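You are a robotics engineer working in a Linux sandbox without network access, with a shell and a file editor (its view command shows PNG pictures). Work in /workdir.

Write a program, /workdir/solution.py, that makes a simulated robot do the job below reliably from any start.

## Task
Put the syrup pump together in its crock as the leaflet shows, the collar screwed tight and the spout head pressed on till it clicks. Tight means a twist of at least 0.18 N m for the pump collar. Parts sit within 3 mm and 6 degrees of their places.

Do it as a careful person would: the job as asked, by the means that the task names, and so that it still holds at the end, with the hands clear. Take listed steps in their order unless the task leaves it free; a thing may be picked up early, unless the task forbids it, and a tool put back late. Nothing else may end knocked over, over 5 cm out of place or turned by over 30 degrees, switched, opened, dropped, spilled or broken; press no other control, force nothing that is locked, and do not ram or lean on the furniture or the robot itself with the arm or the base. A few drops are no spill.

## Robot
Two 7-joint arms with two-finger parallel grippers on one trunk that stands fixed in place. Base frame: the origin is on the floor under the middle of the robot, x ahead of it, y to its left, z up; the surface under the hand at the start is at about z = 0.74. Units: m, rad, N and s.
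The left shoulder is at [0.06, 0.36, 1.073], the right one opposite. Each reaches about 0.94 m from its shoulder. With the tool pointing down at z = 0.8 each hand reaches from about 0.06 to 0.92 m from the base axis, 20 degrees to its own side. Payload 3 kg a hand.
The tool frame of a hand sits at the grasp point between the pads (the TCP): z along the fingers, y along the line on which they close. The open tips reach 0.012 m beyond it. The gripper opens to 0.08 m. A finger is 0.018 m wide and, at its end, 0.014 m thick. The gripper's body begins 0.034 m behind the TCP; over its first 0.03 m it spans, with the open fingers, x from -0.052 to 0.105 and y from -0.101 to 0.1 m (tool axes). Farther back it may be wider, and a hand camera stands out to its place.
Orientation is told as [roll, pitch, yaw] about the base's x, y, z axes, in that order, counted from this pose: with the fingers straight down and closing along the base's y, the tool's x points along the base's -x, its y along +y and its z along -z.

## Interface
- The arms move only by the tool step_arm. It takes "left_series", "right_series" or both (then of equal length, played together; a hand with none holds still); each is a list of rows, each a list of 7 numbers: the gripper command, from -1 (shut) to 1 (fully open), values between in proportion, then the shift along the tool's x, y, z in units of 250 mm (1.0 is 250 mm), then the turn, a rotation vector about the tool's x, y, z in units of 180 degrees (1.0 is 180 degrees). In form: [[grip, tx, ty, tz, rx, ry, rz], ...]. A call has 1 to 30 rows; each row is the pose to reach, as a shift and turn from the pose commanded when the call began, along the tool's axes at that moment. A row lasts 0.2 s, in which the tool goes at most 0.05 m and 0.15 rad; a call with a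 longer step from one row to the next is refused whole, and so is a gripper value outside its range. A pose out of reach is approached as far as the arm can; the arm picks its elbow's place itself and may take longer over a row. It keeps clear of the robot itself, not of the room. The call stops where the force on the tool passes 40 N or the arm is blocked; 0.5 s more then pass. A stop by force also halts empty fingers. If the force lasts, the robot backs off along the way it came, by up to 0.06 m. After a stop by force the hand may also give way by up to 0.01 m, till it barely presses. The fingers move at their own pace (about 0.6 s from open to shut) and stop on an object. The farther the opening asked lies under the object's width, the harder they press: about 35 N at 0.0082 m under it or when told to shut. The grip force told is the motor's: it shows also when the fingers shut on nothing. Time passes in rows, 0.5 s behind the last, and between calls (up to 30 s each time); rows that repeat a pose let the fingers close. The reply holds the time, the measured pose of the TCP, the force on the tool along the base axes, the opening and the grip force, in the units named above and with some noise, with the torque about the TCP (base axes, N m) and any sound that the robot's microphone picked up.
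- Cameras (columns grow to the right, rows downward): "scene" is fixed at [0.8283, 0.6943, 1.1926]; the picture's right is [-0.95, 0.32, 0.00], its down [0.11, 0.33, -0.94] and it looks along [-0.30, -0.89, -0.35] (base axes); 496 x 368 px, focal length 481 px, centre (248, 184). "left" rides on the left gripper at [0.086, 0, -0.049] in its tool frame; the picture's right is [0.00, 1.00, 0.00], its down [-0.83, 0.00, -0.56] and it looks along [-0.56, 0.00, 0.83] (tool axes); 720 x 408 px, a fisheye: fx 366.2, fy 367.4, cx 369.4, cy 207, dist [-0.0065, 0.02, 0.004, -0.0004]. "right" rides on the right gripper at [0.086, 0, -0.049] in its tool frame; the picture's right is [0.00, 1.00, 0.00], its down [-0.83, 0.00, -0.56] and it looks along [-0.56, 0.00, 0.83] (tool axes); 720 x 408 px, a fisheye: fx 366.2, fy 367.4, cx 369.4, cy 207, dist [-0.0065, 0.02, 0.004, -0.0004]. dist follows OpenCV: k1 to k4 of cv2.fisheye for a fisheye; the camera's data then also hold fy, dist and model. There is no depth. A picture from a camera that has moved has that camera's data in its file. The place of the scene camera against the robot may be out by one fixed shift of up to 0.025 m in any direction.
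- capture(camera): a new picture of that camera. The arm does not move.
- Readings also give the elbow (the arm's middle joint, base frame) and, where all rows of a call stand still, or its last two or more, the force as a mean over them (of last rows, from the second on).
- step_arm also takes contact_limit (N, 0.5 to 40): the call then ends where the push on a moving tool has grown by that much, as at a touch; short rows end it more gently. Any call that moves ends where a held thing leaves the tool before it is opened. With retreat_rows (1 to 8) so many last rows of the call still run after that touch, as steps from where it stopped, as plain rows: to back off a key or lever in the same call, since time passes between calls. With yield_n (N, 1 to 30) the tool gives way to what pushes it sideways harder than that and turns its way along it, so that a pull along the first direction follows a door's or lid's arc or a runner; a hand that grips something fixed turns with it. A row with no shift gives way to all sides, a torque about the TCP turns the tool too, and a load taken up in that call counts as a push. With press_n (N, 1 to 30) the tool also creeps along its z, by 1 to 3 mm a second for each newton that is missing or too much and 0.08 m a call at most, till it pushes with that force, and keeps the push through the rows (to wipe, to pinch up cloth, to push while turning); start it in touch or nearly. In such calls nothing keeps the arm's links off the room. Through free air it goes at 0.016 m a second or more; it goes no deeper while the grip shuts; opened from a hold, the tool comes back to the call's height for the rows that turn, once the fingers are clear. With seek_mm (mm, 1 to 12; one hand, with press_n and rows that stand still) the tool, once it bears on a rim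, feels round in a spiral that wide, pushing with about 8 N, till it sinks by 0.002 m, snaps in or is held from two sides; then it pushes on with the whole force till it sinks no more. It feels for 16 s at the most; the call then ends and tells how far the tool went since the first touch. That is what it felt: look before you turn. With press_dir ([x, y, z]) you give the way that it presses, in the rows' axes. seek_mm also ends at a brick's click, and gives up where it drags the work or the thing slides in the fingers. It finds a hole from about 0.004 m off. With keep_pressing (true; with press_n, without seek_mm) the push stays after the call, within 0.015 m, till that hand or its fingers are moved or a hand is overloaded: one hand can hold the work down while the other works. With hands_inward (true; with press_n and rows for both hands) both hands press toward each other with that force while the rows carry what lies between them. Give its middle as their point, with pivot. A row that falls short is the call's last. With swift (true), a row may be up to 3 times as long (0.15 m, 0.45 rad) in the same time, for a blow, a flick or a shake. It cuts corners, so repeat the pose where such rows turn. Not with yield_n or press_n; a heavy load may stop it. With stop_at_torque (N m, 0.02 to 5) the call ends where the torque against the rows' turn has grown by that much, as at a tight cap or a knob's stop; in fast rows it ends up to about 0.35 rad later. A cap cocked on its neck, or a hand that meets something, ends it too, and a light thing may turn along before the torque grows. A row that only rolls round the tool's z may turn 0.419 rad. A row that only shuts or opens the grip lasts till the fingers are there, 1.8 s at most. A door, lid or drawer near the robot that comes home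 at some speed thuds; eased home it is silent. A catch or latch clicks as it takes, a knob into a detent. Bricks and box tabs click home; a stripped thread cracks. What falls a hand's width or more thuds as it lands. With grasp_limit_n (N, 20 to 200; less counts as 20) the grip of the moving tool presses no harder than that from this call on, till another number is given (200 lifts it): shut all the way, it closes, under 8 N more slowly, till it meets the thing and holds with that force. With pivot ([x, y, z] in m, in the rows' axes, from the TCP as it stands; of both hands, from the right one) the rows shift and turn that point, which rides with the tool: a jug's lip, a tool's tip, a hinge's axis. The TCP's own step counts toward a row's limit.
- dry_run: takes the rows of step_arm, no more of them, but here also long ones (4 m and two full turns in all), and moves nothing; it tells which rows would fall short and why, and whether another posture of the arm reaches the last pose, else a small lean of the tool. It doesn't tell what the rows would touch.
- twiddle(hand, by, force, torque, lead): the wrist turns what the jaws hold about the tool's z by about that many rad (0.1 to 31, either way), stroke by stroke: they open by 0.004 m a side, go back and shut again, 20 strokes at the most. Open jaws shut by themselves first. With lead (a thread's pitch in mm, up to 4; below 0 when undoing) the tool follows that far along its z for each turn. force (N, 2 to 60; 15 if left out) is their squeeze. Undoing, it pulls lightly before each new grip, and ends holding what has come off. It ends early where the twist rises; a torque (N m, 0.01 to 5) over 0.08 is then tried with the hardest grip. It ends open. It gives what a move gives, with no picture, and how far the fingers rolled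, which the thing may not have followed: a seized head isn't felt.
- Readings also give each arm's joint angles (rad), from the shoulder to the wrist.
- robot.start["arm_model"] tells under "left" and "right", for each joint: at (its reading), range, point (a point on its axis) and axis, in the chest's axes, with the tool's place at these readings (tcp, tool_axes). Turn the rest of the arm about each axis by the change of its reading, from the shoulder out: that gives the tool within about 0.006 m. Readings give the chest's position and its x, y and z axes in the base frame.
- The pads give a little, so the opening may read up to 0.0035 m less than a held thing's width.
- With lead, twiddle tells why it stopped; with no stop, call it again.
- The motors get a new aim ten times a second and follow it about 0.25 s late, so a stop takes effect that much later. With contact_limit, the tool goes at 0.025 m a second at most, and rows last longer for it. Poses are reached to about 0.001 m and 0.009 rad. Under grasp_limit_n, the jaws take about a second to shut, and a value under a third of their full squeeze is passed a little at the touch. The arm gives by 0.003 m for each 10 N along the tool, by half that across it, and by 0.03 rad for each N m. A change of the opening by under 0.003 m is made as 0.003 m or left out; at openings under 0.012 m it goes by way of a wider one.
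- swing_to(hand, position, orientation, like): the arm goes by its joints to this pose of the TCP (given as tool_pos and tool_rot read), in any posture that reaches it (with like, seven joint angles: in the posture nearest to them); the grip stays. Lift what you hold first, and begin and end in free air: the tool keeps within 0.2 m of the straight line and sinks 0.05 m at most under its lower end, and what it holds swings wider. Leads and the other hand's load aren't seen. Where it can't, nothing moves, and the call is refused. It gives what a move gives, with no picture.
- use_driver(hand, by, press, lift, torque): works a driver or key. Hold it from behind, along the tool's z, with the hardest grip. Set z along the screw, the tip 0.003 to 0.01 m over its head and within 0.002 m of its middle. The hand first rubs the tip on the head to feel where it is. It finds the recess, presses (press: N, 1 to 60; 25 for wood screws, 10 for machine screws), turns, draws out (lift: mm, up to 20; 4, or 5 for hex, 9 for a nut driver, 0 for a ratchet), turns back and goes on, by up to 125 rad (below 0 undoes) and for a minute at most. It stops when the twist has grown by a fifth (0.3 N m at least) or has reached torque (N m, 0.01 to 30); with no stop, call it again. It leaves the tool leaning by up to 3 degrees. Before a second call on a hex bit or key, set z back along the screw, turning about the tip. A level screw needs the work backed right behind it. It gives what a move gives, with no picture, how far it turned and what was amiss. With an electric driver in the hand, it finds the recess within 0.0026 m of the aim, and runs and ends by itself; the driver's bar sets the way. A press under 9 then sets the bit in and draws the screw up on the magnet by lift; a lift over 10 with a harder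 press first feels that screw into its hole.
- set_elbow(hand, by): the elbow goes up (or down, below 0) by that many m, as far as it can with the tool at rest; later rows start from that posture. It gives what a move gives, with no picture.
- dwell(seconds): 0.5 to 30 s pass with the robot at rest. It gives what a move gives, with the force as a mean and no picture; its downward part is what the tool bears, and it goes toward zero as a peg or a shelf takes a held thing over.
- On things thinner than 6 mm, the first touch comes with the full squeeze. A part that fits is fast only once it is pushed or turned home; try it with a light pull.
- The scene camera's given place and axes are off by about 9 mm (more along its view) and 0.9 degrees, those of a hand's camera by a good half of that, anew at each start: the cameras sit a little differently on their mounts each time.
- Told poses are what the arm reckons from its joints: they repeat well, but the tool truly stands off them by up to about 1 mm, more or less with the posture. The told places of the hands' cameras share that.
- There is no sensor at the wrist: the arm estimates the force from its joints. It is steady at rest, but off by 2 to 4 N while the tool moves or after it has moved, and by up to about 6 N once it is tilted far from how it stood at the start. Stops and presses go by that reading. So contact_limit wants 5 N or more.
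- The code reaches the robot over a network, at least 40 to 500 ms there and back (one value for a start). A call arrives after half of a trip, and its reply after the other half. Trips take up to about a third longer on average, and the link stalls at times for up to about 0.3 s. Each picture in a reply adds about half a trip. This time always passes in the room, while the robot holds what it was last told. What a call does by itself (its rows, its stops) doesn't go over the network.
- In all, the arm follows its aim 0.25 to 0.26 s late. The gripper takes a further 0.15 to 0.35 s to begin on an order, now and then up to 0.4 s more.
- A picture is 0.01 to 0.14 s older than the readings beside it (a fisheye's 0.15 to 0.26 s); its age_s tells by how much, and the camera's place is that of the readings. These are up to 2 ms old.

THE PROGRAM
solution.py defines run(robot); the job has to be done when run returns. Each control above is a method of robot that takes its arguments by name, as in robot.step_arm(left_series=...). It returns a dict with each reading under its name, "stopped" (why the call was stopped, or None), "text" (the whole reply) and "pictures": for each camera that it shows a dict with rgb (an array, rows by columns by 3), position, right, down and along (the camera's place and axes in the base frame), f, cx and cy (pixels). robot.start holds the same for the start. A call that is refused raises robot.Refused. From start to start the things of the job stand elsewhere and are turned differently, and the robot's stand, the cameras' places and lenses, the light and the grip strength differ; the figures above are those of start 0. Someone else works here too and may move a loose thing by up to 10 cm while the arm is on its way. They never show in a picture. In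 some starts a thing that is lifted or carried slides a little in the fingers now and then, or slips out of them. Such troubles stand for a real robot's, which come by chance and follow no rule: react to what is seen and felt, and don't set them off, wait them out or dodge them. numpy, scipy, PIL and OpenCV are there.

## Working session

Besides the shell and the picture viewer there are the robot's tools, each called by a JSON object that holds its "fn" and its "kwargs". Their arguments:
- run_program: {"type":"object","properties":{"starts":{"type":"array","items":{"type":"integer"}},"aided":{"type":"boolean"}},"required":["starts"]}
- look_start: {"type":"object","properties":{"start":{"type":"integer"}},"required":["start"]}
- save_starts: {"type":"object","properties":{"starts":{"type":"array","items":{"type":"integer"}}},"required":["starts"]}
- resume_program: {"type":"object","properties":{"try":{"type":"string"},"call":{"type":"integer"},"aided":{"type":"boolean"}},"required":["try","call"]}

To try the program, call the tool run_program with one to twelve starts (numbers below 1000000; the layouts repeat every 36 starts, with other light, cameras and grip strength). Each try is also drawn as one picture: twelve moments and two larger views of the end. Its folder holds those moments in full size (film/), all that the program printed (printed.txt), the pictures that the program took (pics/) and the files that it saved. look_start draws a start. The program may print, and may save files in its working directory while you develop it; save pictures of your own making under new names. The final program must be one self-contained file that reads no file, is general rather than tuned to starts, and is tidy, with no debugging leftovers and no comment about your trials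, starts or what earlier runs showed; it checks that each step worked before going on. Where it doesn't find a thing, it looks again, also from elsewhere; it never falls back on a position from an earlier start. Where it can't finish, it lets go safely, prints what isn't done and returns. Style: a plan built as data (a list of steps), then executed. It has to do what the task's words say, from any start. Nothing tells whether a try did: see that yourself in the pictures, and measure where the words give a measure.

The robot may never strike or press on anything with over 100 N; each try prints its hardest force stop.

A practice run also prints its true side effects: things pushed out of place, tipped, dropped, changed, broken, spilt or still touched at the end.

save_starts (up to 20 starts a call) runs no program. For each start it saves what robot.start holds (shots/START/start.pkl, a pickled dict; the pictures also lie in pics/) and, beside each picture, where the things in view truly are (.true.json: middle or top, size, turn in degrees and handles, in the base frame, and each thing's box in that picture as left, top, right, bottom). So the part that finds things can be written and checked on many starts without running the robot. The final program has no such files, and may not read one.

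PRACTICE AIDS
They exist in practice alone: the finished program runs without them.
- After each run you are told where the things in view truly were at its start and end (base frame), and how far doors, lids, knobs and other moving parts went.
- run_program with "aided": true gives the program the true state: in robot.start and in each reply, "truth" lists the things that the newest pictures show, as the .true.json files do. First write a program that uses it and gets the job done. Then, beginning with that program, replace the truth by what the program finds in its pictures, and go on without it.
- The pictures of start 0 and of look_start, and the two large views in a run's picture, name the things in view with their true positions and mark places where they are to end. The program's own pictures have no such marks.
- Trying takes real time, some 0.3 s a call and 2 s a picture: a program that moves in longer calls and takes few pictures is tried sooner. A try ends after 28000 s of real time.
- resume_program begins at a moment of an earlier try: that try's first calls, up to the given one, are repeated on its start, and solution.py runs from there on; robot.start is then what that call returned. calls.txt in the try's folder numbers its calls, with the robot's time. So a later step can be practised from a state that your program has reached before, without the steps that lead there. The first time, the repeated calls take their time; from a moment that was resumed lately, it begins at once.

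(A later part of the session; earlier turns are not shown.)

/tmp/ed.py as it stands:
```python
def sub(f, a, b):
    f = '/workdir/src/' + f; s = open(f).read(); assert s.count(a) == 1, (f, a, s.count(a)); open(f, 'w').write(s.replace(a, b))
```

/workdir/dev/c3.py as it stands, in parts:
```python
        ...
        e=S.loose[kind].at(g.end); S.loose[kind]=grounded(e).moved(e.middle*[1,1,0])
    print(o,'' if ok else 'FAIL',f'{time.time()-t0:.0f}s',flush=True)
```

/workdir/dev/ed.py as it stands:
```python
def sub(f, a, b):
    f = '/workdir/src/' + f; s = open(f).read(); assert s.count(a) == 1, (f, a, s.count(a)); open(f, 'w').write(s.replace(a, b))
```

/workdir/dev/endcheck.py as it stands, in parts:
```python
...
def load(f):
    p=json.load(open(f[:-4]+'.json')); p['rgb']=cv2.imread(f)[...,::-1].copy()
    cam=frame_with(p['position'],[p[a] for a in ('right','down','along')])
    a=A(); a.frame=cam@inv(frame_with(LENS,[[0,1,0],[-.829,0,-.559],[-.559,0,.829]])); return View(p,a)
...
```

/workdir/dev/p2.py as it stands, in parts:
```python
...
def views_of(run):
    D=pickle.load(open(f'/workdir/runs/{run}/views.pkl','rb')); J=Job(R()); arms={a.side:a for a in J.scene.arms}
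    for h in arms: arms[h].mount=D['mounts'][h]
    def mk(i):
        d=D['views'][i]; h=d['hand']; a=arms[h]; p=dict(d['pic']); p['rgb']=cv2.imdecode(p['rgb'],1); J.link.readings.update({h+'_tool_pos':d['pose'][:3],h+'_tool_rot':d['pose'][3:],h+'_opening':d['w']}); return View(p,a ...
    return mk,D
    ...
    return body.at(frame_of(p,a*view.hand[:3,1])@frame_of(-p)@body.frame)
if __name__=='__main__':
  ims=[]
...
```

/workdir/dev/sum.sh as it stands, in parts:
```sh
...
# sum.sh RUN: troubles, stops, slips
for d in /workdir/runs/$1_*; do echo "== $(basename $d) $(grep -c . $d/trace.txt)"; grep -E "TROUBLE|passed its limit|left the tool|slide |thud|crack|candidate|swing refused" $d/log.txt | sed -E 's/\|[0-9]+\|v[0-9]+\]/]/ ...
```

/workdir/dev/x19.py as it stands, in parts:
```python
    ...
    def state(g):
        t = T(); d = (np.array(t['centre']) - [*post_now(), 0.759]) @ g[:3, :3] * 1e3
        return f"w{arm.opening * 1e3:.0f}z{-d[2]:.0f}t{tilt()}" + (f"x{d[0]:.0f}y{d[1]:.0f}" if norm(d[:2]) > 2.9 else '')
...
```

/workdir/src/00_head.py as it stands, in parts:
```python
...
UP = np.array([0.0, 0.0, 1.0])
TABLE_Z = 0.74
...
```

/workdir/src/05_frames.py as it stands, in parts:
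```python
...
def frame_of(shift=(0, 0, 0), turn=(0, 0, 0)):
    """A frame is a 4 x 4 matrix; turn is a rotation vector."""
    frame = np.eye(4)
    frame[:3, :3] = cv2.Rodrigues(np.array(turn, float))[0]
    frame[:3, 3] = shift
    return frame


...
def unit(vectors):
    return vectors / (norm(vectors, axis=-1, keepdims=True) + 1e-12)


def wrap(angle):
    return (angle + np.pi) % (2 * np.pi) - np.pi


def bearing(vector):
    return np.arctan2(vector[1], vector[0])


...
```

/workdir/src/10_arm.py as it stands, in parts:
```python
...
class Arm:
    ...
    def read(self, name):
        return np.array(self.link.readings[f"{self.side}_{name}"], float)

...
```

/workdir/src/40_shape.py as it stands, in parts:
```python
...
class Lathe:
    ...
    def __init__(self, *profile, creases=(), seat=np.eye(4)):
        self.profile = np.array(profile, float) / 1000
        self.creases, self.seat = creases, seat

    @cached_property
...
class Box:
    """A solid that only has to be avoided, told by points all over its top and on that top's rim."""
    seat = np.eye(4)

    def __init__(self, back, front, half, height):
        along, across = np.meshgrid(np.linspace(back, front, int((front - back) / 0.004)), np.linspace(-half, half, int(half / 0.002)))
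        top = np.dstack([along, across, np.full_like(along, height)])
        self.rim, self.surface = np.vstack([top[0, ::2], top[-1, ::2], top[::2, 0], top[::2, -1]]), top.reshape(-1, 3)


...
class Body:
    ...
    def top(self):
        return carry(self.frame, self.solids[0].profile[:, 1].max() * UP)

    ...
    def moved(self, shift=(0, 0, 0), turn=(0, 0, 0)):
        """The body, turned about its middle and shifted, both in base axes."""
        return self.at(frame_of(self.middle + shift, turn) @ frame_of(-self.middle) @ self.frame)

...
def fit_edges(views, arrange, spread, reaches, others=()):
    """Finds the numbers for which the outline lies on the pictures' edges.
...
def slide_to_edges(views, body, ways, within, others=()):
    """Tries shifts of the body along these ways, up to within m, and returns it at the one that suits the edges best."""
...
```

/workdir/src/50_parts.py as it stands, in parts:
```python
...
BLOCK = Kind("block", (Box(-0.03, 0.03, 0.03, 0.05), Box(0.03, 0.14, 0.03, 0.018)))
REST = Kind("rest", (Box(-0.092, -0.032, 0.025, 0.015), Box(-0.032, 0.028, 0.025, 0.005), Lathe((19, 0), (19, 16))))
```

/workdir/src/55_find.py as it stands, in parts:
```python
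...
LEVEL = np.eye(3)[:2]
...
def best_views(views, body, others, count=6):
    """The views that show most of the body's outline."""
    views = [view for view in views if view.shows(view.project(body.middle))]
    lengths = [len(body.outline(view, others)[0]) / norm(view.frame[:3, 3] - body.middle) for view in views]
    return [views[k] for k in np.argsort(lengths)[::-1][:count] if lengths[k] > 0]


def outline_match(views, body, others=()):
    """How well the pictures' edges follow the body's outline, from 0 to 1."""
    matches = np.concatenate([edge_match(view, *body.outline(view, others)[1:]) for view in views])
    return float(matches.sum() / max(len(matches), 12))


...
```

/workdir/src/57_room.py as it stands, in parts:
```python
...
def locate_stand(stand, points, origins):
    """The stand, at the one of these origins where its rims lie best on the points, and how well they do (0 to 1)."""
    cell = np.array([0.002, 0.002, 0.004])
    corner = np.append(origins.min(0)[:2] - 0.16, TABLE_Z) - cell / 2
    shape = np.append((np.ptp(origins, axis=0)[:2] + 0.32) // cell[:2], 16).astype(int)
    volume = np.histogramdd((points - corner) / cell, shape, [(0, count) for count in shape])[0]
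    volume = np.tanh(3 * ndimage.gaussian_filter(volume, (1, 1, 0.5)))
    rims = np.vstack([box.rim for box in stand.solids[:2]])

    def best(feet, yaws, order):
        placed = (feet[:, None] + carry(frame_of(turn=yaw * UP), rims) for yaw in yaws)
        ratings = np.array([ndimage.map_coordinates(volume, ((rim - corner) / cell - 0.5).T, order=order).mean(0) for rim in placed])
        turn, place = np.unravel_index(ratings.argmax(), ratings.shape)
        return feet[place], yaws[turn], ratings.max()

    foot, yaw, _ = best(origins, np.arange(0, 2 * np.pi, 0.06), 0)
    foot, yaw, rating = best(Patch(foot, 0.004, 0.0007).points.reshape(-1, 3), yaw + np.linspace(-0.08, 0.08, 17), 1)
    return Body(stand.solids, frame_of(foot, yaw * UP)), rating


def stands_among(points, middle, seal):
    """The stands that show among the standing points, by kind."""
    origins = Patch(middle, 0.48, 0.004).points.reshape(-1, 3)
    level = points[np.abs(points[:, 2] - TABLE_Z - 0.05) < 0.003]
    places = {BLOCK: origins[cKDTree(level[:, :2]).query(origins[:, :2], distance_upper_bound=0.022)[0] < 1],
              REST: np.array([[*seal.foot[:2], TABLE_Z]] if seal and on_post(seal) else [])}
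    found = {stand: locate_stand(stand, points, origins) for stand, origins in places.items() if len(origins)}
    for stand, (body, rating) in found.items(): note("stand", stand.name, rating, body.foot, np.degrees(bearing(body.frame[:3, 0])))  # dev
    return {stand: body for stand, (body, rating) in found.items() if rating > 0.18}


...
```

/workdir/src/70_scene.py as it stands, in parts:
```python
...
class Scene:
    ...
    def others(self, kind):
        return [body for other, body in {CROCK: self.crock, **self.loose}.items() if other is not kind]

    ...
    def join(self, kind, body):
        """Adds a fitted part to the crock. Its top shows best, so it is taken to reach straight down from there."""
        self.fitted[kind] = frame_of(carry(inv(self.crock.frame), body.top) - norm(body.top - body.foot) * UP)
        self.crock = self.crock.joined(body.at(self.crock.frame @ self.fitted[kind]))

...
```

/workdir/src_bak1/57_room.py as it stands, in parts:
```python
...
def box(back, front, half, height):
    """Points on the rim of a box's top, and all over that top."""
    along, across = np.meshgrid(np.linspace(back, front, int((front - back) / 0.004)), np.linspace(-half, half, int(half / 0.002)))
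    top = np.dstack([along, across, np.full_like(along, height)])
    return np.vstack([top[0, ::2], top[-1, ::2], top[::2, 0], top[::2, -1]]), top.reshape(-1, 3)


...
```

{"fn": "run_program", "kwargs": {"starts": [3026,3029,3034,3040,3044,3050]}}

```text
start 3026: the program ran to its end; ended at 1699 s after 806 calls; force stops 0; side effects: none; picture: runs/091_start3026/film.png
truly, at the start (base frame, m): neck seal middle [0.603, 0.05, 0.759], turned -126.0 degrees; pump barrel middle [0.676, 0.023, 0.796], turned 145.0 degrees; valve ball middle [0.861, 0.131, 0.748], turned -150.0 degrees; pump spring middle [0.686, 0.242, 0.765], turned 145.0 degrees; pump plunger middle [0.465, -0.075, 0.779], turned 151.0 degrees; portion ring middle [0.474, -0.003, 0.747], turned 25.0 degrees; pump collar middle [0.506, -0.214, 0.752], turned -141.0 degrees; spout head middle [0.345, -0.137, 0.755], turned 62.0 degrees; valve rest middle [0.622, 0.076, 0.75], turned -126.0 degrees; syrup pump leaflet middle [0.838, -0.32, 0.873], turned -140.0 degrees; syrup crock middle [0.601, -0.106, 0.809], turned -135.0 degrees; drying block middle [0.76, 0.025, 0.765], turned -135.0 degrees
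truly, at the end (base frame, m): pump plunger middle [0.604, -0.136, 0.89], turned -133.0 degrees; portion ring middle [0.604, -0.137, 0.899], turned -5.0 degrees; pump collar middle [0.604, -0.137, 0.879], turned 61.0 degrees; spout head middle [0.585, -0.116, 0.932], turned -138.0 degrees
Mishap at the neck seal: room had to be made at the neck seal.
The pump is put together, the collar is tight and the spout head has clicked.
cpu 93 calls 806 views 118

start 3029: the program ran to its end; ended at 2268 s after 1165 calls; force stops 0; side effects: none; picture: runs/091_start3029/film.png
truly, at the start (base frame, m): neck seal middle [0.593, 0.14, 0.759], turned -158.0 degrees; pump barrel middle [0.758, 0.23, 0.796], turned 86.0 degrees; valve ball middle [0.675, -0.078, 0.748], turned 60.0 degrees; pump spring middle [0.802, -0.063, 0.765], turned -24.0 degrees; pump plunger middle [0.534, 0.092, 0.779], turned -96.0 degrees; portion ring middle [0.383, -0.103, 0.747], turned -123.0 degrees; pump collar middle [0.429, -0.205, 0.752], turned 100.0 degrees; spout head middle [0.436, 0.063, 0.755], turned -97.0 degrees; syrup crock middle [0.601, -0.035, 0.809], turned -135.0 degrees; valve rest middle [0.623, 0.152, 0.75], turned -158.0 degrees; syrup pump leaflet middle [0.82, -0.257, 0.873], turned -130.0 degrees
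truly, at the end (base frame, m): pump plunger middle [0.602, -0.034, 0.89], turned 149.0 degrees; portion ring middle [0.601, -0.034, 0.899], turned -4.0 degrees; pump collar middle [0.601, -0.034, 0.879], turned 133.0 degrees; spout head middle [0.582, -0.015, 0.933], turned -133.0 degrees
Mishap at the neck seal: the right arm stopped: stopped in row 24 (right hand): the held thing left the tool.
Mishap at the spout head: the left arm stopped: stopped in row 4 (left hand): the held thing left the tool.
Mishap at the spout head: the spout head is out of reach.
The pump is put together, the collar is tight and the spout head has clicked.
cpu 234 calls 1165 views 182

start 3034: the program ran to its end; ended at 2584 s after 1103 calls; force stops 0; side effects: none; picture: runs/091_start3034/film.png
truly, at the start (base frame, m): neck seal middle [0.602, 0.139, 0.759], turned -106.0 degrees; pump barrel middle [0.816, 0.297, 0.796], turned -104.0 degrees; valve ball middle [0.868, 0.153, 0.748], turned 16.0 degrees; pump spring middle [0.586, -0.171, 0.765], turned 116.0 degrees; pump plunger middle [0.705, -0.09, 0.779], turned -172.0 degrees; portion ring middle [0.369, -0.079, 0.747], turned 4.0 degrees; pump collar middle [0.462, -0.141, 0.752], turned 58.0 degrees; spout head middle [0.491, 0.045, 0.755], turned -79.0 degrees; syrup crock middle [0.601, -0.035, 0.809], turned -135.0 degrees; valve rest middle [0.61, 0.169, 0.75], turned -106.0 degrees; syrup pump leaflet middle [0.858, -0.215, 0.873], turned -129.0 degrees
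truly, at the end (base frame, m): neck seal middle [0.602, -0.035, 0.879], turned -127.0 degrees; pump barrel middle [0.602, -0.034, 0.83], turned 106.0 degrees; valve ball middle [0.868, 0.153, 0.748], turned 16.0 degrees; pump spring middle [0.586, -0.171, 0.765], turned 116.0 degrees; pump plunger middle [0.705, -0.09, 0.779], turned -172.0 degrees; portion ring middle [0.369, -0.079, 0.747], turned 4.0 degrees; pump collar middle [0.462, -0.141, 0.752], turned 58.0 degrees; spout head middle [0.491, 0.045, 0.755], turned -79.0 degrees
Mishap at the neck seal: the neck seal is not where it was.
Mishap at the ball: something is in the left hand's way.
Mishap at the ball: something is in the left hand's way.
Mishap at the ball: something is in the left hand's way.
Mishap at the ball: something is in the left hand's way.
Mishap at the ball: something is in the left hand's way.
Mishap at the ball: something is in the left hand's way.
Mishap at the ball: something is in the left hand's way.
too many
cpu 316 calls 1103 views 202

start 3040: the program ran to its end; ended at 1961 s after 1032 calls; force stops 0; side effects: none; picture: runs/091_start3040/film.png
truly, at the start (base frame, m): neck seal middle [0.59, 0.07, 0.759], turned -124.0 degrees; pump barrel middle [0.501, 0.001, 0.796], turned 139.0 degrees; valve ball middle [0.748, 0.192, 0.748], turned -64.0 degrees; pump spring middle [0.712, 0.094, 0.765], turned -79.0 degrees; pump plunger middle [0.682, 0.042, 0.779], turned 64.0 degrees; portion ring middle [0.723, -0.121, 0.747], turned -27.0 degrees; pump collar middle [0.505, -0.269, 0.752], turned -128.0 degrees; spout head middle [0.514, -0.118, 0.755], turned -158.0 degrees; syrup crock middle [0.636, -0.071, 0.809], turned -135.0 degrees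; syrup pump leaflet middle [0.84, -0.283, 0.873], turned -126.0 degrees; valve rest middle [0.608, 0.096, 0.75], turned -124.0 degrees
truly, at the end (base frame, m): pump plunger middle [0.638, -0.072, 0.89], turned -69.0 degrees; portion ring middle [0.638, -0.072, 0.899], turned -29.0 degrees; pump collar middle [0.638, -0.072, 0.879], turned -122.0 degrees; spout head middle [0.618, -0.053, 0.932], turned -135.0 degrees
Mishap at the spring: the spring doesn't go in.
Mishap at the portion ring: the portion ring is not where it was.
The pump is put together, the collar is tight and the spout head has clicked.
cpu 108 calls 1032 views 147

start 3044: the program ran to its end; ended at 1404 s after 710 calls; force stops 1, the hardest at 49 N; side effects: none; picture: runs/091_start3044/film.png
truly, at the start (base frame, m): neck seal middle [0.52, 0.114, 0.759], turned -116.0 degrees; pump barrel middle [0.886, 0.075, 0.796], turned -62.0 degrees; valve ball middle [0.814, 0.227, 0.748], turned -15.0 degrees; pump spring middle [0.574, 0.063, 0.765], turned 7.0 degrees; pump plunger middle [0.422, 0.063, 0.779], turned -115.0 degrees; portion ring middle [0.555, -0.121, 0.747], turned 152.0 degrees; pump collar middle [0.454, -0.224, 0.752], turned -81.0 degrees; spout head middle [0.365, -0.126, 0.755], turned -56.0 degrees; syrup pump leaflet middle [0.69, -0.252, 0.873], turned -135.0 degrees; syrup crock middle [0.601, -0.035, 0.809], turned -135.0 degrees; valve rest middle [0.534, 0.143, 0.75], turned -116.0 degrees
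truly, at the end (base frame, m): pump plunger middle [0.601, -0.035, 0.89], turned -173.0 degrees; portion ring middle [0.601, -0.035, 0.899], turned 95.0 degrees; pump collar middle [0.602, -0.035, 0.879], turned 73.0 degrees; spout head middle [0.581, -0.016, 0.932], turned -134.0 degrees
The pump is put together, the collar is tight and the spout head has clicked.
cpu 71 calls 710 views 98

start 3050: the program ran to its end; ended at 1411 s after 699 calls; force stops 0; side effects: none; picture: runs/091_start3050/film.png
truly, at the start (base frame, m): neck seal middle [0.646, 0.076, 0.759], turned -129.0 degrees; pump barrel middle [0.523, 0.007, 0.796], turned -34.0 degrees; valve ball middle [0.588, 0.118, 0.748], turned 23.0 degrees; pump spring middle [0.573, 0.053, 0.765], turned -177.0 degrees; pump plunger middle [0.696, -0.139, 0.779], turned -59.0 degrees; portion ring middle [0.443, -0.221, 0.747], turned 83.0 degrees; pump collar middle [0.464, -0.328, 0.752], turned -25.0 degrees; spout head middle [0.362, -0.149, 0.755], turned 175.0 degrees; syrup crock middle [0.601, -0.106, 0.809], turned -135.0 degrees; syrup pump leaflet middle [0.803, -0.231, 0.873], turned -134.0 degrees; valve rest middle [0.666, 0.101, 0.75], turned -129.0 degrees; drying block middle [0.76, 0.025, 0.765], turned -135.0 degrees
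truly, at the end (base frame, m): pump plunger middle [0.6, -0.107, 0.89], turned 15.0 degrees; portion ring middle [0.6, -0.106, 0.899], turned -108.0 degrees; pump collar middle [0.6, -0.106, 0.879], turned -58.0 degrees; spout head middle [0.58, -0.087, 0.932], turned -135.0 degrees
The pump is put together, the collar is tight and the spout head has clicked.
cpu 63 calls 699 views 98
```

```bash
cd /workdir; awk '/STEP ball/{f=1} f' runs/091_start3034/log.txt | grep -E "grasp|confirm|stop|TROUBLE|stand |room" | sed -E 's/stop step_arm stopped in row/r/; s/\(left hand\).*None//; s/, /,/g' | cut -c1-140 | head -34; grep -E "stand |found" runs/091_start3034/log.txt | head -12 | cut -c1-100; ls runs/091_start3034/state*
```

```text
[447|962|v75] room crock [0.0,0.0,0.0] 4.565 False
[447|962|v75] room crock [0.0,0.0,0.0] 4.464 False
[447|962|v75] room crock [0.0,0.0,0.0] 4.634 False
[447|962|v75] room crock [-0.0,0.0,0.0] 4.47 False
[447|962|v75] room crock [-0.0,0.0,0.0] 4.434 False
[447|962|v75] room crock [-0.0,-0.0,0.0] 4.483 False
[447|962|v75] room crock [0.0,-0.0,0.0] 4.523 False
[447|962|v75] room crock [0.0,-0.0,0.0] 4.469 False
[447|962|v75] room block [0.0,0.0,0.0] 14.04 False
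[447|962|v75] room block [0.0,0.0,0.0] 3.566 False
[447|962|v75] room block [-0.0,0.0,0.0] 1.848 0.7421
[447|962|v75] room block [-0.0,0.0,0.0] 1.705 0.7406
[447|962|v75] room block [-0.0,-0.0,0.0] 1.656 0.7498
[447|962|v75] room block [0.0,-0.0,0.0] 2.147 0.7639
[447|962|v75] room block [0.0,-0.0,0.0] 11.28 False
[454|1012|v75]   r 9  [0.7876,0.1449,0.8029] [-0.3,-1.1,1.3] 0.0801
[455|1014|v75]   r 4  [0.7881,0.1444,0.8028] [-0.8,-1.6,0.8] 0.0801
[455|1014|v75] TROUBLE something is in the left hand's way
[517|1110|v89] stand block 0.1724 [0.7996,0.1345,0.74] -135.4
[554|1215|v96] room crock [0.0,0.0,0.0] 4.305 False
[554|1215|v96] room crock [0.0,0.0,0.0] 4.093 False
[554|1215|v96] room crock [0.0,0.0,0.0] 4.244 False
[554|1215|v96] room crock [-0.0,0.0,0.0] 4.06 False
[554|1215|v96] room crock [-0.0,0.0,0.0] 4.283 False
[554|1215|v96] room crock [-0.0,-0.0,0.0] 4.012 False
[554|1215|v96] room crock [0.0,-0.0,0.0] 4.132 False
[554|1215|v96] room crock [0.0,-0.0,0.0] 4.053 False
[554|1215|v96] room block [0.0,0.0,0.0] 14.73 False
[554|1215|v96] room block [0.0,0.0,0.0] 3.545 False
[554|1215|v96] room block [-0.0,0.0,0.0] 1.938 0.7421
[554|1215|v96] room block [-0.0,0.0,0.0] 1.791 0.7406
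[554|1215|v96] room block [-0.0,-0.0,0.0] 1.74 0.7498
[554|1215|v96] room block [0.0,-0.0,0.0] 2.288 0.7639
[554|1215|v96] room block [0.0,-0.0,0.0] 12.3 False
[112|201|v25] found neck seal 0.8919 [0.6017, 0.1396, 0.756]
[112|201|v25] found barrel 0.7502 [0.8165, 0.2988, 0.74]
[112|201|v25] found ball 0.2236 [0.8672, 0.1547, 0.74]
[112|201|v25] found spring 0.7796 [0.5864, -0.1703, 0.74]
[112|201|v25] found plunger 0.8614 [0.7054, -0.0891, 0.74]
[112|201|v25] found collar 0.8972 [0.4623, -0.1402, 0.74]
[112|201|v25] found portion ring 0.8725 [0.3697, -0.0782, 0.74]
[112|201|v25] found spout head 0.7837 [0.5178, 0.0514, 0.74]
[112|201|v25] stand block 0.2813 [0.7871, 0.1449, 0.74] -128
[112|201|v25] stand rest 0.3393 [0.5985, 0.1414, 0.74] -109
[280|579|v54] found neck seal 0.9166 [0.3928, 0.0313, 0.74]
[280|579|v54] found barrel 0.7294 [0.8165, 0.2987, 0.74]
runs/091_start3034/state_1089.pkl
runs/091_start3034/state_1103.pkl
runs/091_start3034/state_112.pkl
runs/091_start3034/state_224.pkl
runs/091_start3034/state_311.pkl
runs/091_start3034/state_380.pkl
runs/091_start3034/state_447.pkl
runs/091_start3034/state_461.pkl
runs/091_start3034/state_554.pkl
runs/091_start3034/state_568.pkl
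runs/091_start3034/state_661.pkl
runs/091_start3034/state_675.pkl
runs/091_start3034/state_768.pkl
runs/091_start3034/state_782.pkl
runs/091_start3034/state_875.pkl
runs/091_start3034/state_889.pkl
runs/091_start3034/state_982.pkl
runs/091_start3034/state_996.pkl
```

View /workdir/runs/091_start3034/film.png

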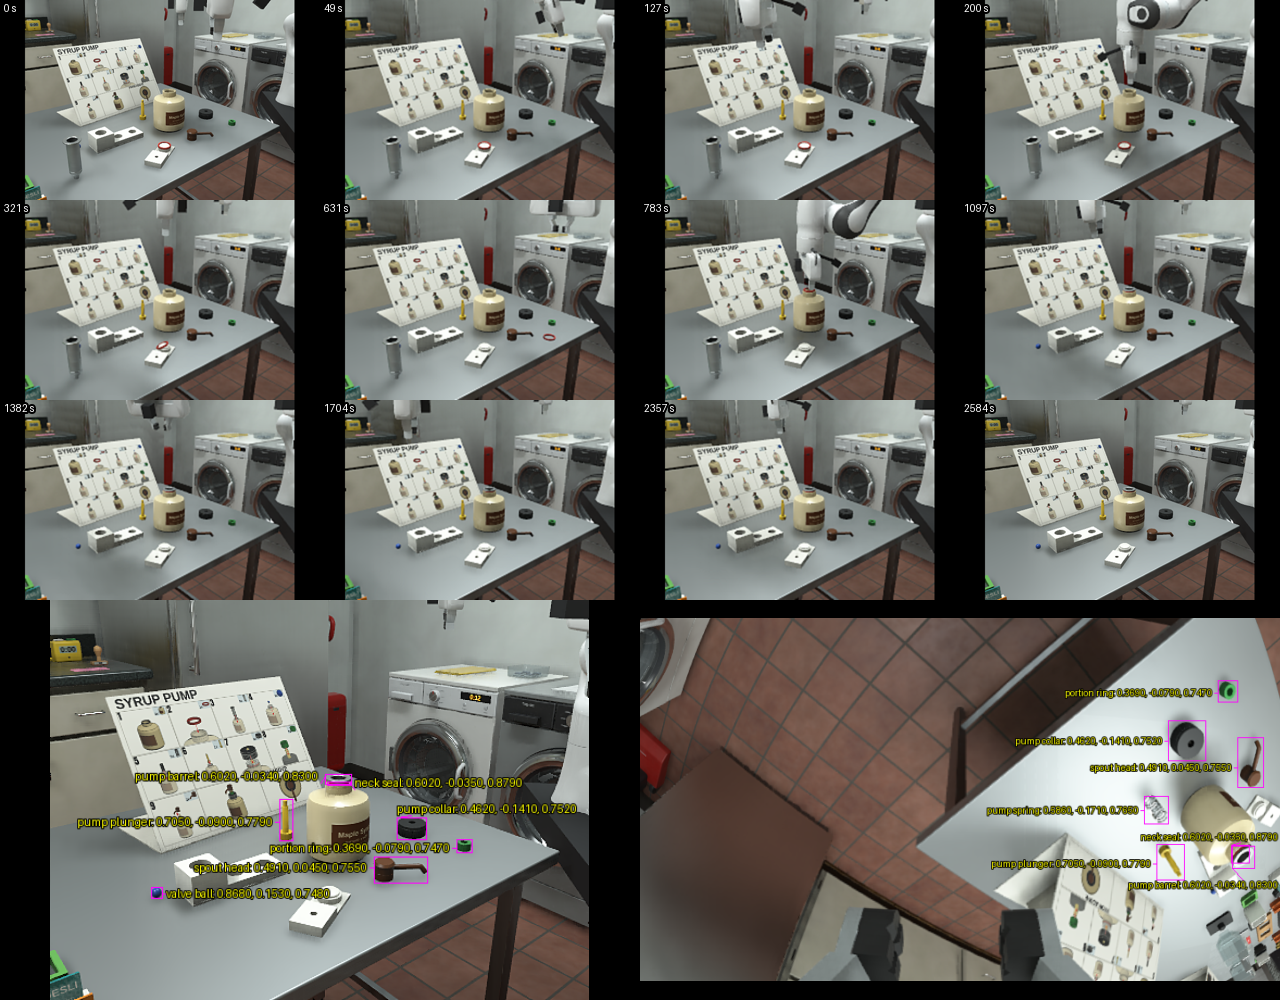

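```bash
cd /workdir; ls runs/0[7-9]*/views.pkl | wc -l; cat > dev/blk.py <<'E'
exec(open('/workdir/dev/p2.py').read().split("if __name__")[0])
import json,os
def true_stands(start):
    s=start%36; T={}
    for f in glob.glob(f'/workdir/shots/{s}/pics/*.true.json')+glob.glob(f'/workdir/shots/{s}/*.true.json'):
        d=json.load(open(f)); d=d if isinstance(d,list) else d.get('things',d)
        for t in d: T[t['name']]=t
    return T
def truth_frames(D,start):
    T=dict(true_stands(start)); T.update({k:v for k,v in D['views'][min(25,len(D['views'])-1)]['T'].items()}); out={}
    for kind,n,off in ((BLOCK,'drying block',0.055),(REST,'valve rest',-0.032)):
        if n in T:
            y=np.radians(T[n]['yaw']); out[kind]=frame_of(np.array([*T[n]['centre'][:2],TABLE_Z])-off*np.array([np.cos(y),np.sin(y),0]),y*UP)
    return out
def err(a,b): return f"{norm(a[:3,3]-b[:3,3])*1e3:.1f}/{np.degrees(wrap(bearing(a[:3,0])-bearing(b[:3,0]))):.1f}"
if __name__=='__main__':
  for f in sorted(glob.glob('/workdir/runs/0[7-9]*/views.pkl')):
    run=f.split('/')[-2]; st=sorted(glob.glob(f'/workdir/runs/{run}/state_*.pkl'),key=lambda x:int(x.split('_')[-1][:-4]))
    if not st or not 100<int(st[0].split('_')[-1][:-4])<135 or run<'075': continue
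    S=pickle.load(open(st[0],'rb')); D=pickle.load(open(f,'rb')); T=truth_frames(D,int(run.split('start')[1]))
    r=re.findall(r'stand (\w+) (\S+)',' '.join(D['notes'][:30])); r=dict(r[::-1])
    print(run.replace('_start','_'),*[f"{k.name[0]} {r.get(k.name,'-')[:4]} {err(S['stands'][k.name],T[k]) if k.name in S['stands'] else 'none'}" for k in T],end=' | ')
E
python3 dev/blk.py
```

```text
60
075_108 b 0.37 0.6/0.2 r 0.32 2.6/-1.2 | 075_109 b 0.44 1.0/0.2 r 0.29 1.3/0.6 | 075_110 b 0.39 1.9/0.2 r 0.33 1.2/-0.8 | 075_111 b 0.46 0.8/0.2 r 0.37 0.4/0.3 | 075_112 b 0.27 0.9/-0.1 r 0.33 2.3/2.0 | 075_113 b 0.44 1.3/0.2 r 0.34 0.5/0.3 | 076_111 b 0.47 0.8/0.2 r 0.38 1.2/-0.9 | 076_114 b 0.43 0.7/0.2 r 0.38 1.2/0.2 | 076_115 b 0.35 1.0/1.0 r 0.34 1.3/0.5 | 076_116 b 0.42 0.2/0.2 r 0.30 2.7/-1.9 | 076_117 b 0.29 0.8/-0.4 r 0.30 0.6/-0.3 | 076_120 b 0.40 0.5/0.2 r 0.28 1.1/-0.7 | 078_118 b 0.43 0.8/0.2 r 0.36 1.0/-0.8 | 078_119 b 0.26 17.0/-1.3 r 0.32 1.7/-1.5 | 078_120 b 0.40 0.5/0.2 r 0.28 1.1/-0.7 | 078_121 b 0.41 0.3/0.2 r 0.29 1.4/2.6 | 078_122 b 0.45 0.3/-0.4 r 0.28 3.1/-1.8 | 078_124 b 0.25 0.4/0.2 r 0.33 1.6/0.6 | 079_123 b 0.37 1.0/0.2 r 0.32 2.1/-0.6 | 079_125 b 0.36 1.3/1.0 r 0.33 2.3/-1.3 | 079_126 b 0.31 0.6/0.2 r 0.19 1.4/3.0 | 079_127 b 0.43 1.0/0.2 r 0.36 0.3/-0.2 | 079_128 b 0.46 1.4/-0.4 r 0.39 0.9/-0.5 | 079_129 b 0.35 2.2/-0.1 r 0.4 1.9/-1.3 | 080_130 b 0.43 0.6/0.2 r 0.29 0.3/1.3 | 080_131 b 0.44 0.6/0.2 r 0.38 0.7/-1.3 | 080_132 b 0.37 1.5/0.2 r 0.38 1.8/-0.3 | 080_133 b 0.29 1.9/0.4 r 0.30 4.7/-3.6 | 080_134 b 0.43 0.4/0.2 r 0.32 1.4/0.5 | 080_135 b 0.39 1.3/-0.4 r 0.32 4.6/-4.1 | 081_136 b 0.40 0.5/-0.4 r 0.25 2.5/-1.5 | 081_137 b 0.29 4.6/-0.1 r 0.29 2.1/0.7 | 081_138 b 0.35 0.8/-0.6 r 0.29 3.7/-3.3 | 081_139 b 0.36 1.0/-0.4 r 0.27 2.8/2.0 | 081_141 b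 0.49 0.9/-0.4 r 0.35 2.0/0.5 | 081_142 b 0.37 2.2/0.9 r 0.34 3.1/-2.4 | 082_131 b 0.44 2.5/-0.4 r 0.39 0.6/-1.3 | 082_139 b 0.39 0.2/0.2 r 0.27 4.8/3.7 | 082_141 b 0.51 1.0/-0.4 r 0.36 1.4/-0.7 | 082_142 b 0.38 1.5/0.3 r 0.32 2.9/-2.4 | 082_143 b 0.44 1.3/0.2 r 0.26 2.6/-2.1 | 082_176 b 0.40 1.3/0.5 r 0.35 2.9/-1.6 | 083_2016 r 0.32 0.9/-0.1 | 083_2023 b 0.37 1.8/-0.7 r 0.34 2.8/-2.4 | 083_2030 b 0.35 1.1/-0.4 r 0.26 1.8/1.0 | 083_2037 b 0.36 2.5/-0.1 r 0.40 2.4/-2.5 | 083_2044 r 0.26 2.2/1.3 | 083_2051 b 0.27 0.6/0.2 r 0.17 none | 091_3026 b 0.25 1.2/-0.4 r 0.25 1.2/0.3 | 091_3029 b 0.39 1.1/-0.4 r 0.35 2.5/2.0 | 091_3034 b 0.28 16.1/7.0 r 0.33 4.1/-3.0 | 091_3040 b 0.36 0.3/0.2 r 0.35 1.1/0.1 | 091_3044 b 0.44 0.6/-0.4 r 0.40 1.6/-0.5 | 091_3050 b 0.41 1.3/-0.4 r 0.31 1.1/0.5 | 
```

```bash
cd /workdir; rm -rf src_bak7; cp -r src src_bak7; cat > /tmp/e.py <<'E'
exec(open('dev/ed.py').read())
sub('40_shape.py','''        self.creases, self.seat = creases, seat
''','''        self.creases, self.seat, self.height = creases, seat, self.profile[:, 1].max()
''')
sub('40_shape.py','self.solids[0].profile[:, 1].max() * UP','self.solids[0].height * UP')
sub('40_shape.py','''    """A solid that only has to be avoided, told by points all over its top and on that top's rim."""''',
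'''    """A box on the table. Only its top counts as its surface, and only that top's rim as its outline."""''')
sub('40_shape.py','''        self.rim, self.surface = np.vstack([top[0, ::2], top[-1, ::2], top[::2, 0], top[::2, -1]]), top.reshape(-1, 3)
''','''        sides, ends = np.vstack([top[0], top[-1]]), np.vstack([top[:, 0], top[:, -1]])
        self.rim, self.tangents = np.vstack([sides, ends]), np.repeat(np.eye(3)[:2], (len(sides), len(ends)), axis=0)
        self.surface, self.height = top.reshape(-1, 3), height
        self.corners = np.array([[[back, -half, 0]], [[front, half, height]]])

    def hides(self, points, eye):
        crossings = (self.corners - points) / (unit(eye - points) + 1e-9)
        return crossings.max(0).min(1) - np.maximum(crossings.min(0).max(1), 0) > 0.001

    def outline(self, eye, spacing):
        return self.rim, self.tangents
''')
sub('57_room.py','rims = np.vstack([box.rim for box in stand.solids[:2]])','rims = np.vstack([box.rim[::2] for box in stand.solids[:2]])')
sub('57_room.py','''def stands_among(''','''def fit_stand(views, body, others):
    """How well the stand suits the views (0 to 1) where it does so best near this place, and the stand there."""
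    views, spread = best_views(views, body, others, 8), np.array([0.002, 0.002, 0.03])
    if not views:
        return 0.0, body
    guesses = [slide_to_edges(views, body.moved(turn=yaw * UP), LEVEL, 0.024, others) for yaw in np.linspace(-0.15, 0.15, 7)]
    guess = max(guesses, key=lambda guess: outline_match(views, guess, others))
    body = fit_edges(views, lambda n: guess.moved((*n[:2], 0), n[2] * UP), spread, (4, 2, 2), others)[0]
    return outline_match(views, body, others), body


def stands_among(''')
E
python3 /tmp/e.py; cat > dev/blk2.py <<'E'
exec(open('/workdir/dev/blk.py').read().split("\nif __name__=='__main__':\n  for f in sorted")[0])
rng=np.random.default_rng(0)
for run in sys.argv[1:]:
    st=sorted(glob.glob(f'/workdir/runs/{run}/state_*.pkl'),key=lambda x:int(x.split('_')[-1][:-4]))
    S=state(st[0]).scene; mk,D=views_of(run); T=truth_frames(D,int(run.split('start')[1])); V=[mk(i) for i in range(2,26)]; o=run.replace('_start','_'); t0=time.time()
    for k,b in S.stands.items():
        if k not in T: continue
        r,f=fit_stand(V,b,S.others(None)); w=fit_stand(V,b.moved(turn=(0,0,rng.uniform(.6,5.6))),S.others(None))[0]
        o+=f' {k.name[0]} {err(b.frame,T[k])} -> {err(f.frame,T[k])} ({r:.2f}, wrong {w:.2f})'
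    print(o,f'{time.time()-t0:.0f}s',flush=True)
E
export OMP_NUM_THREADS=1; python3 dev/blk2.py 091_start3034 078_start119 081_start137 080_start133 080_start135 079_start126 082_start139 075_start112 > /tmp/c1.txt 2>&1 & python3 dev/blk2.py 091_start3026 083_start2051 078_start124 076_start117 081_start138 082_start176 083_start2023 083_start2037 > /tmp/c2.txt 2>&1; wait; cat /tmp/c1.txt /tmp/c2.txt
```

```text
091_3034 b 16.1/7.0 -> 1.2/0.0 (0.62, wrong 0.09) r 4.1/-3.0 -> 1.8/0.3 (0.69, wrong 0.16) 4s
078_119 b 17.0/-1.3 -> 0.6/0.1 (0.70, wrong 0.08) r 1.7/-1.5 -> 1.4/-0.6 (0.55, wrong 0.08) 4s
081_137 b 4.6/-0.1 -> 1.2/-0.3 (0.74, wrong 0.42) r 2.1/0.7 -> 1.1/0.4 (0.65, wrong 0.12) 4s
080_133 b 1.9/0.4 -> 0.1/-0.0 (0.71, wrong 0.09) r 4.7/-3.6 -> 1.4/0.2 (0.63, wrong 0.10) 4s
080_135 b 1.3/-0.4 -> 0.6/-0.1 (0.73, wrong 0.37) r 4.6/-4.1 -> 0.3/-0.3 (0.71, wrong 0.12) 4s
079_126 b 0.6/0.2 -> 1.1/-0.6 (0.62, wrong 0.31) r 1.4/3.0 -> 1.1/1.1 (0.66, wrong 0.11) 3s
082_139 b 0.2/0.2 -> 0.5/-0.0 (0.71, wrong 0.36) r 4.8/3.7 -> 0.2/0.3 (0.70, wrong 0.08) 4s
075_112 b 0.9/-0.1 -> 0.3/-0.1 (0.73, wrong 0.07) r 2.3/2.0 -> 1.1/0.1 (0.63, wrong 0.20) 4s
091_3026 b 1.2/-0.4 -> 0.2/-0.0 (0.55, wrong 0.09) r 1.2/0.3 -> 0.9/-0.1 (0.64, wrong 0.09) 4s
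083_2051 b 0.6/0.2 -> 1.0/0.1 (0.62, wrong 0.09) 2s
078_124 b 0.4/0.2 -> 0.6/0.1 (0.61, wrong 0.14) r 1.6/0.6 -> 1.3/0.4 (0.66, wrong 0.17) 4s
076_117 b 0.8/-0.4 -> 0.4/-0.0 (0.61, wrong 0.08) r 0.6/-0.3 -> 0.8/0.2 (0.70, wrong 0.15) 4s
081_138 b 0.8/-0.6 -> 1.2/0.0 (0.75, wrong 0.08) r 3.7/-3.3 -> 0.5/-0.5 (0.63, wrong 0.22) 3s
082_176 b 1.3/0.5 -> 0.2/0.2 (0.66, wrong 0.07) r 2.9/-1.6 -> 0.1/0.1 (0.64, wrong 0.15) 4s
083_2023 b 1.8/-0.7 -> 0.7/-0.0 (0.73, wrong 0.14) r 2.8/-2.4 -> 0.2/-0.1 (0.64, wrong 0.12) 4s
083_2037 b 2.5/-0.1 -> 0.3/0.1 (0.73, wrong 0.12) r 2.4/-2.5 -> 1.0/-0.7 (0.70, wrong 0.07) 4s
```

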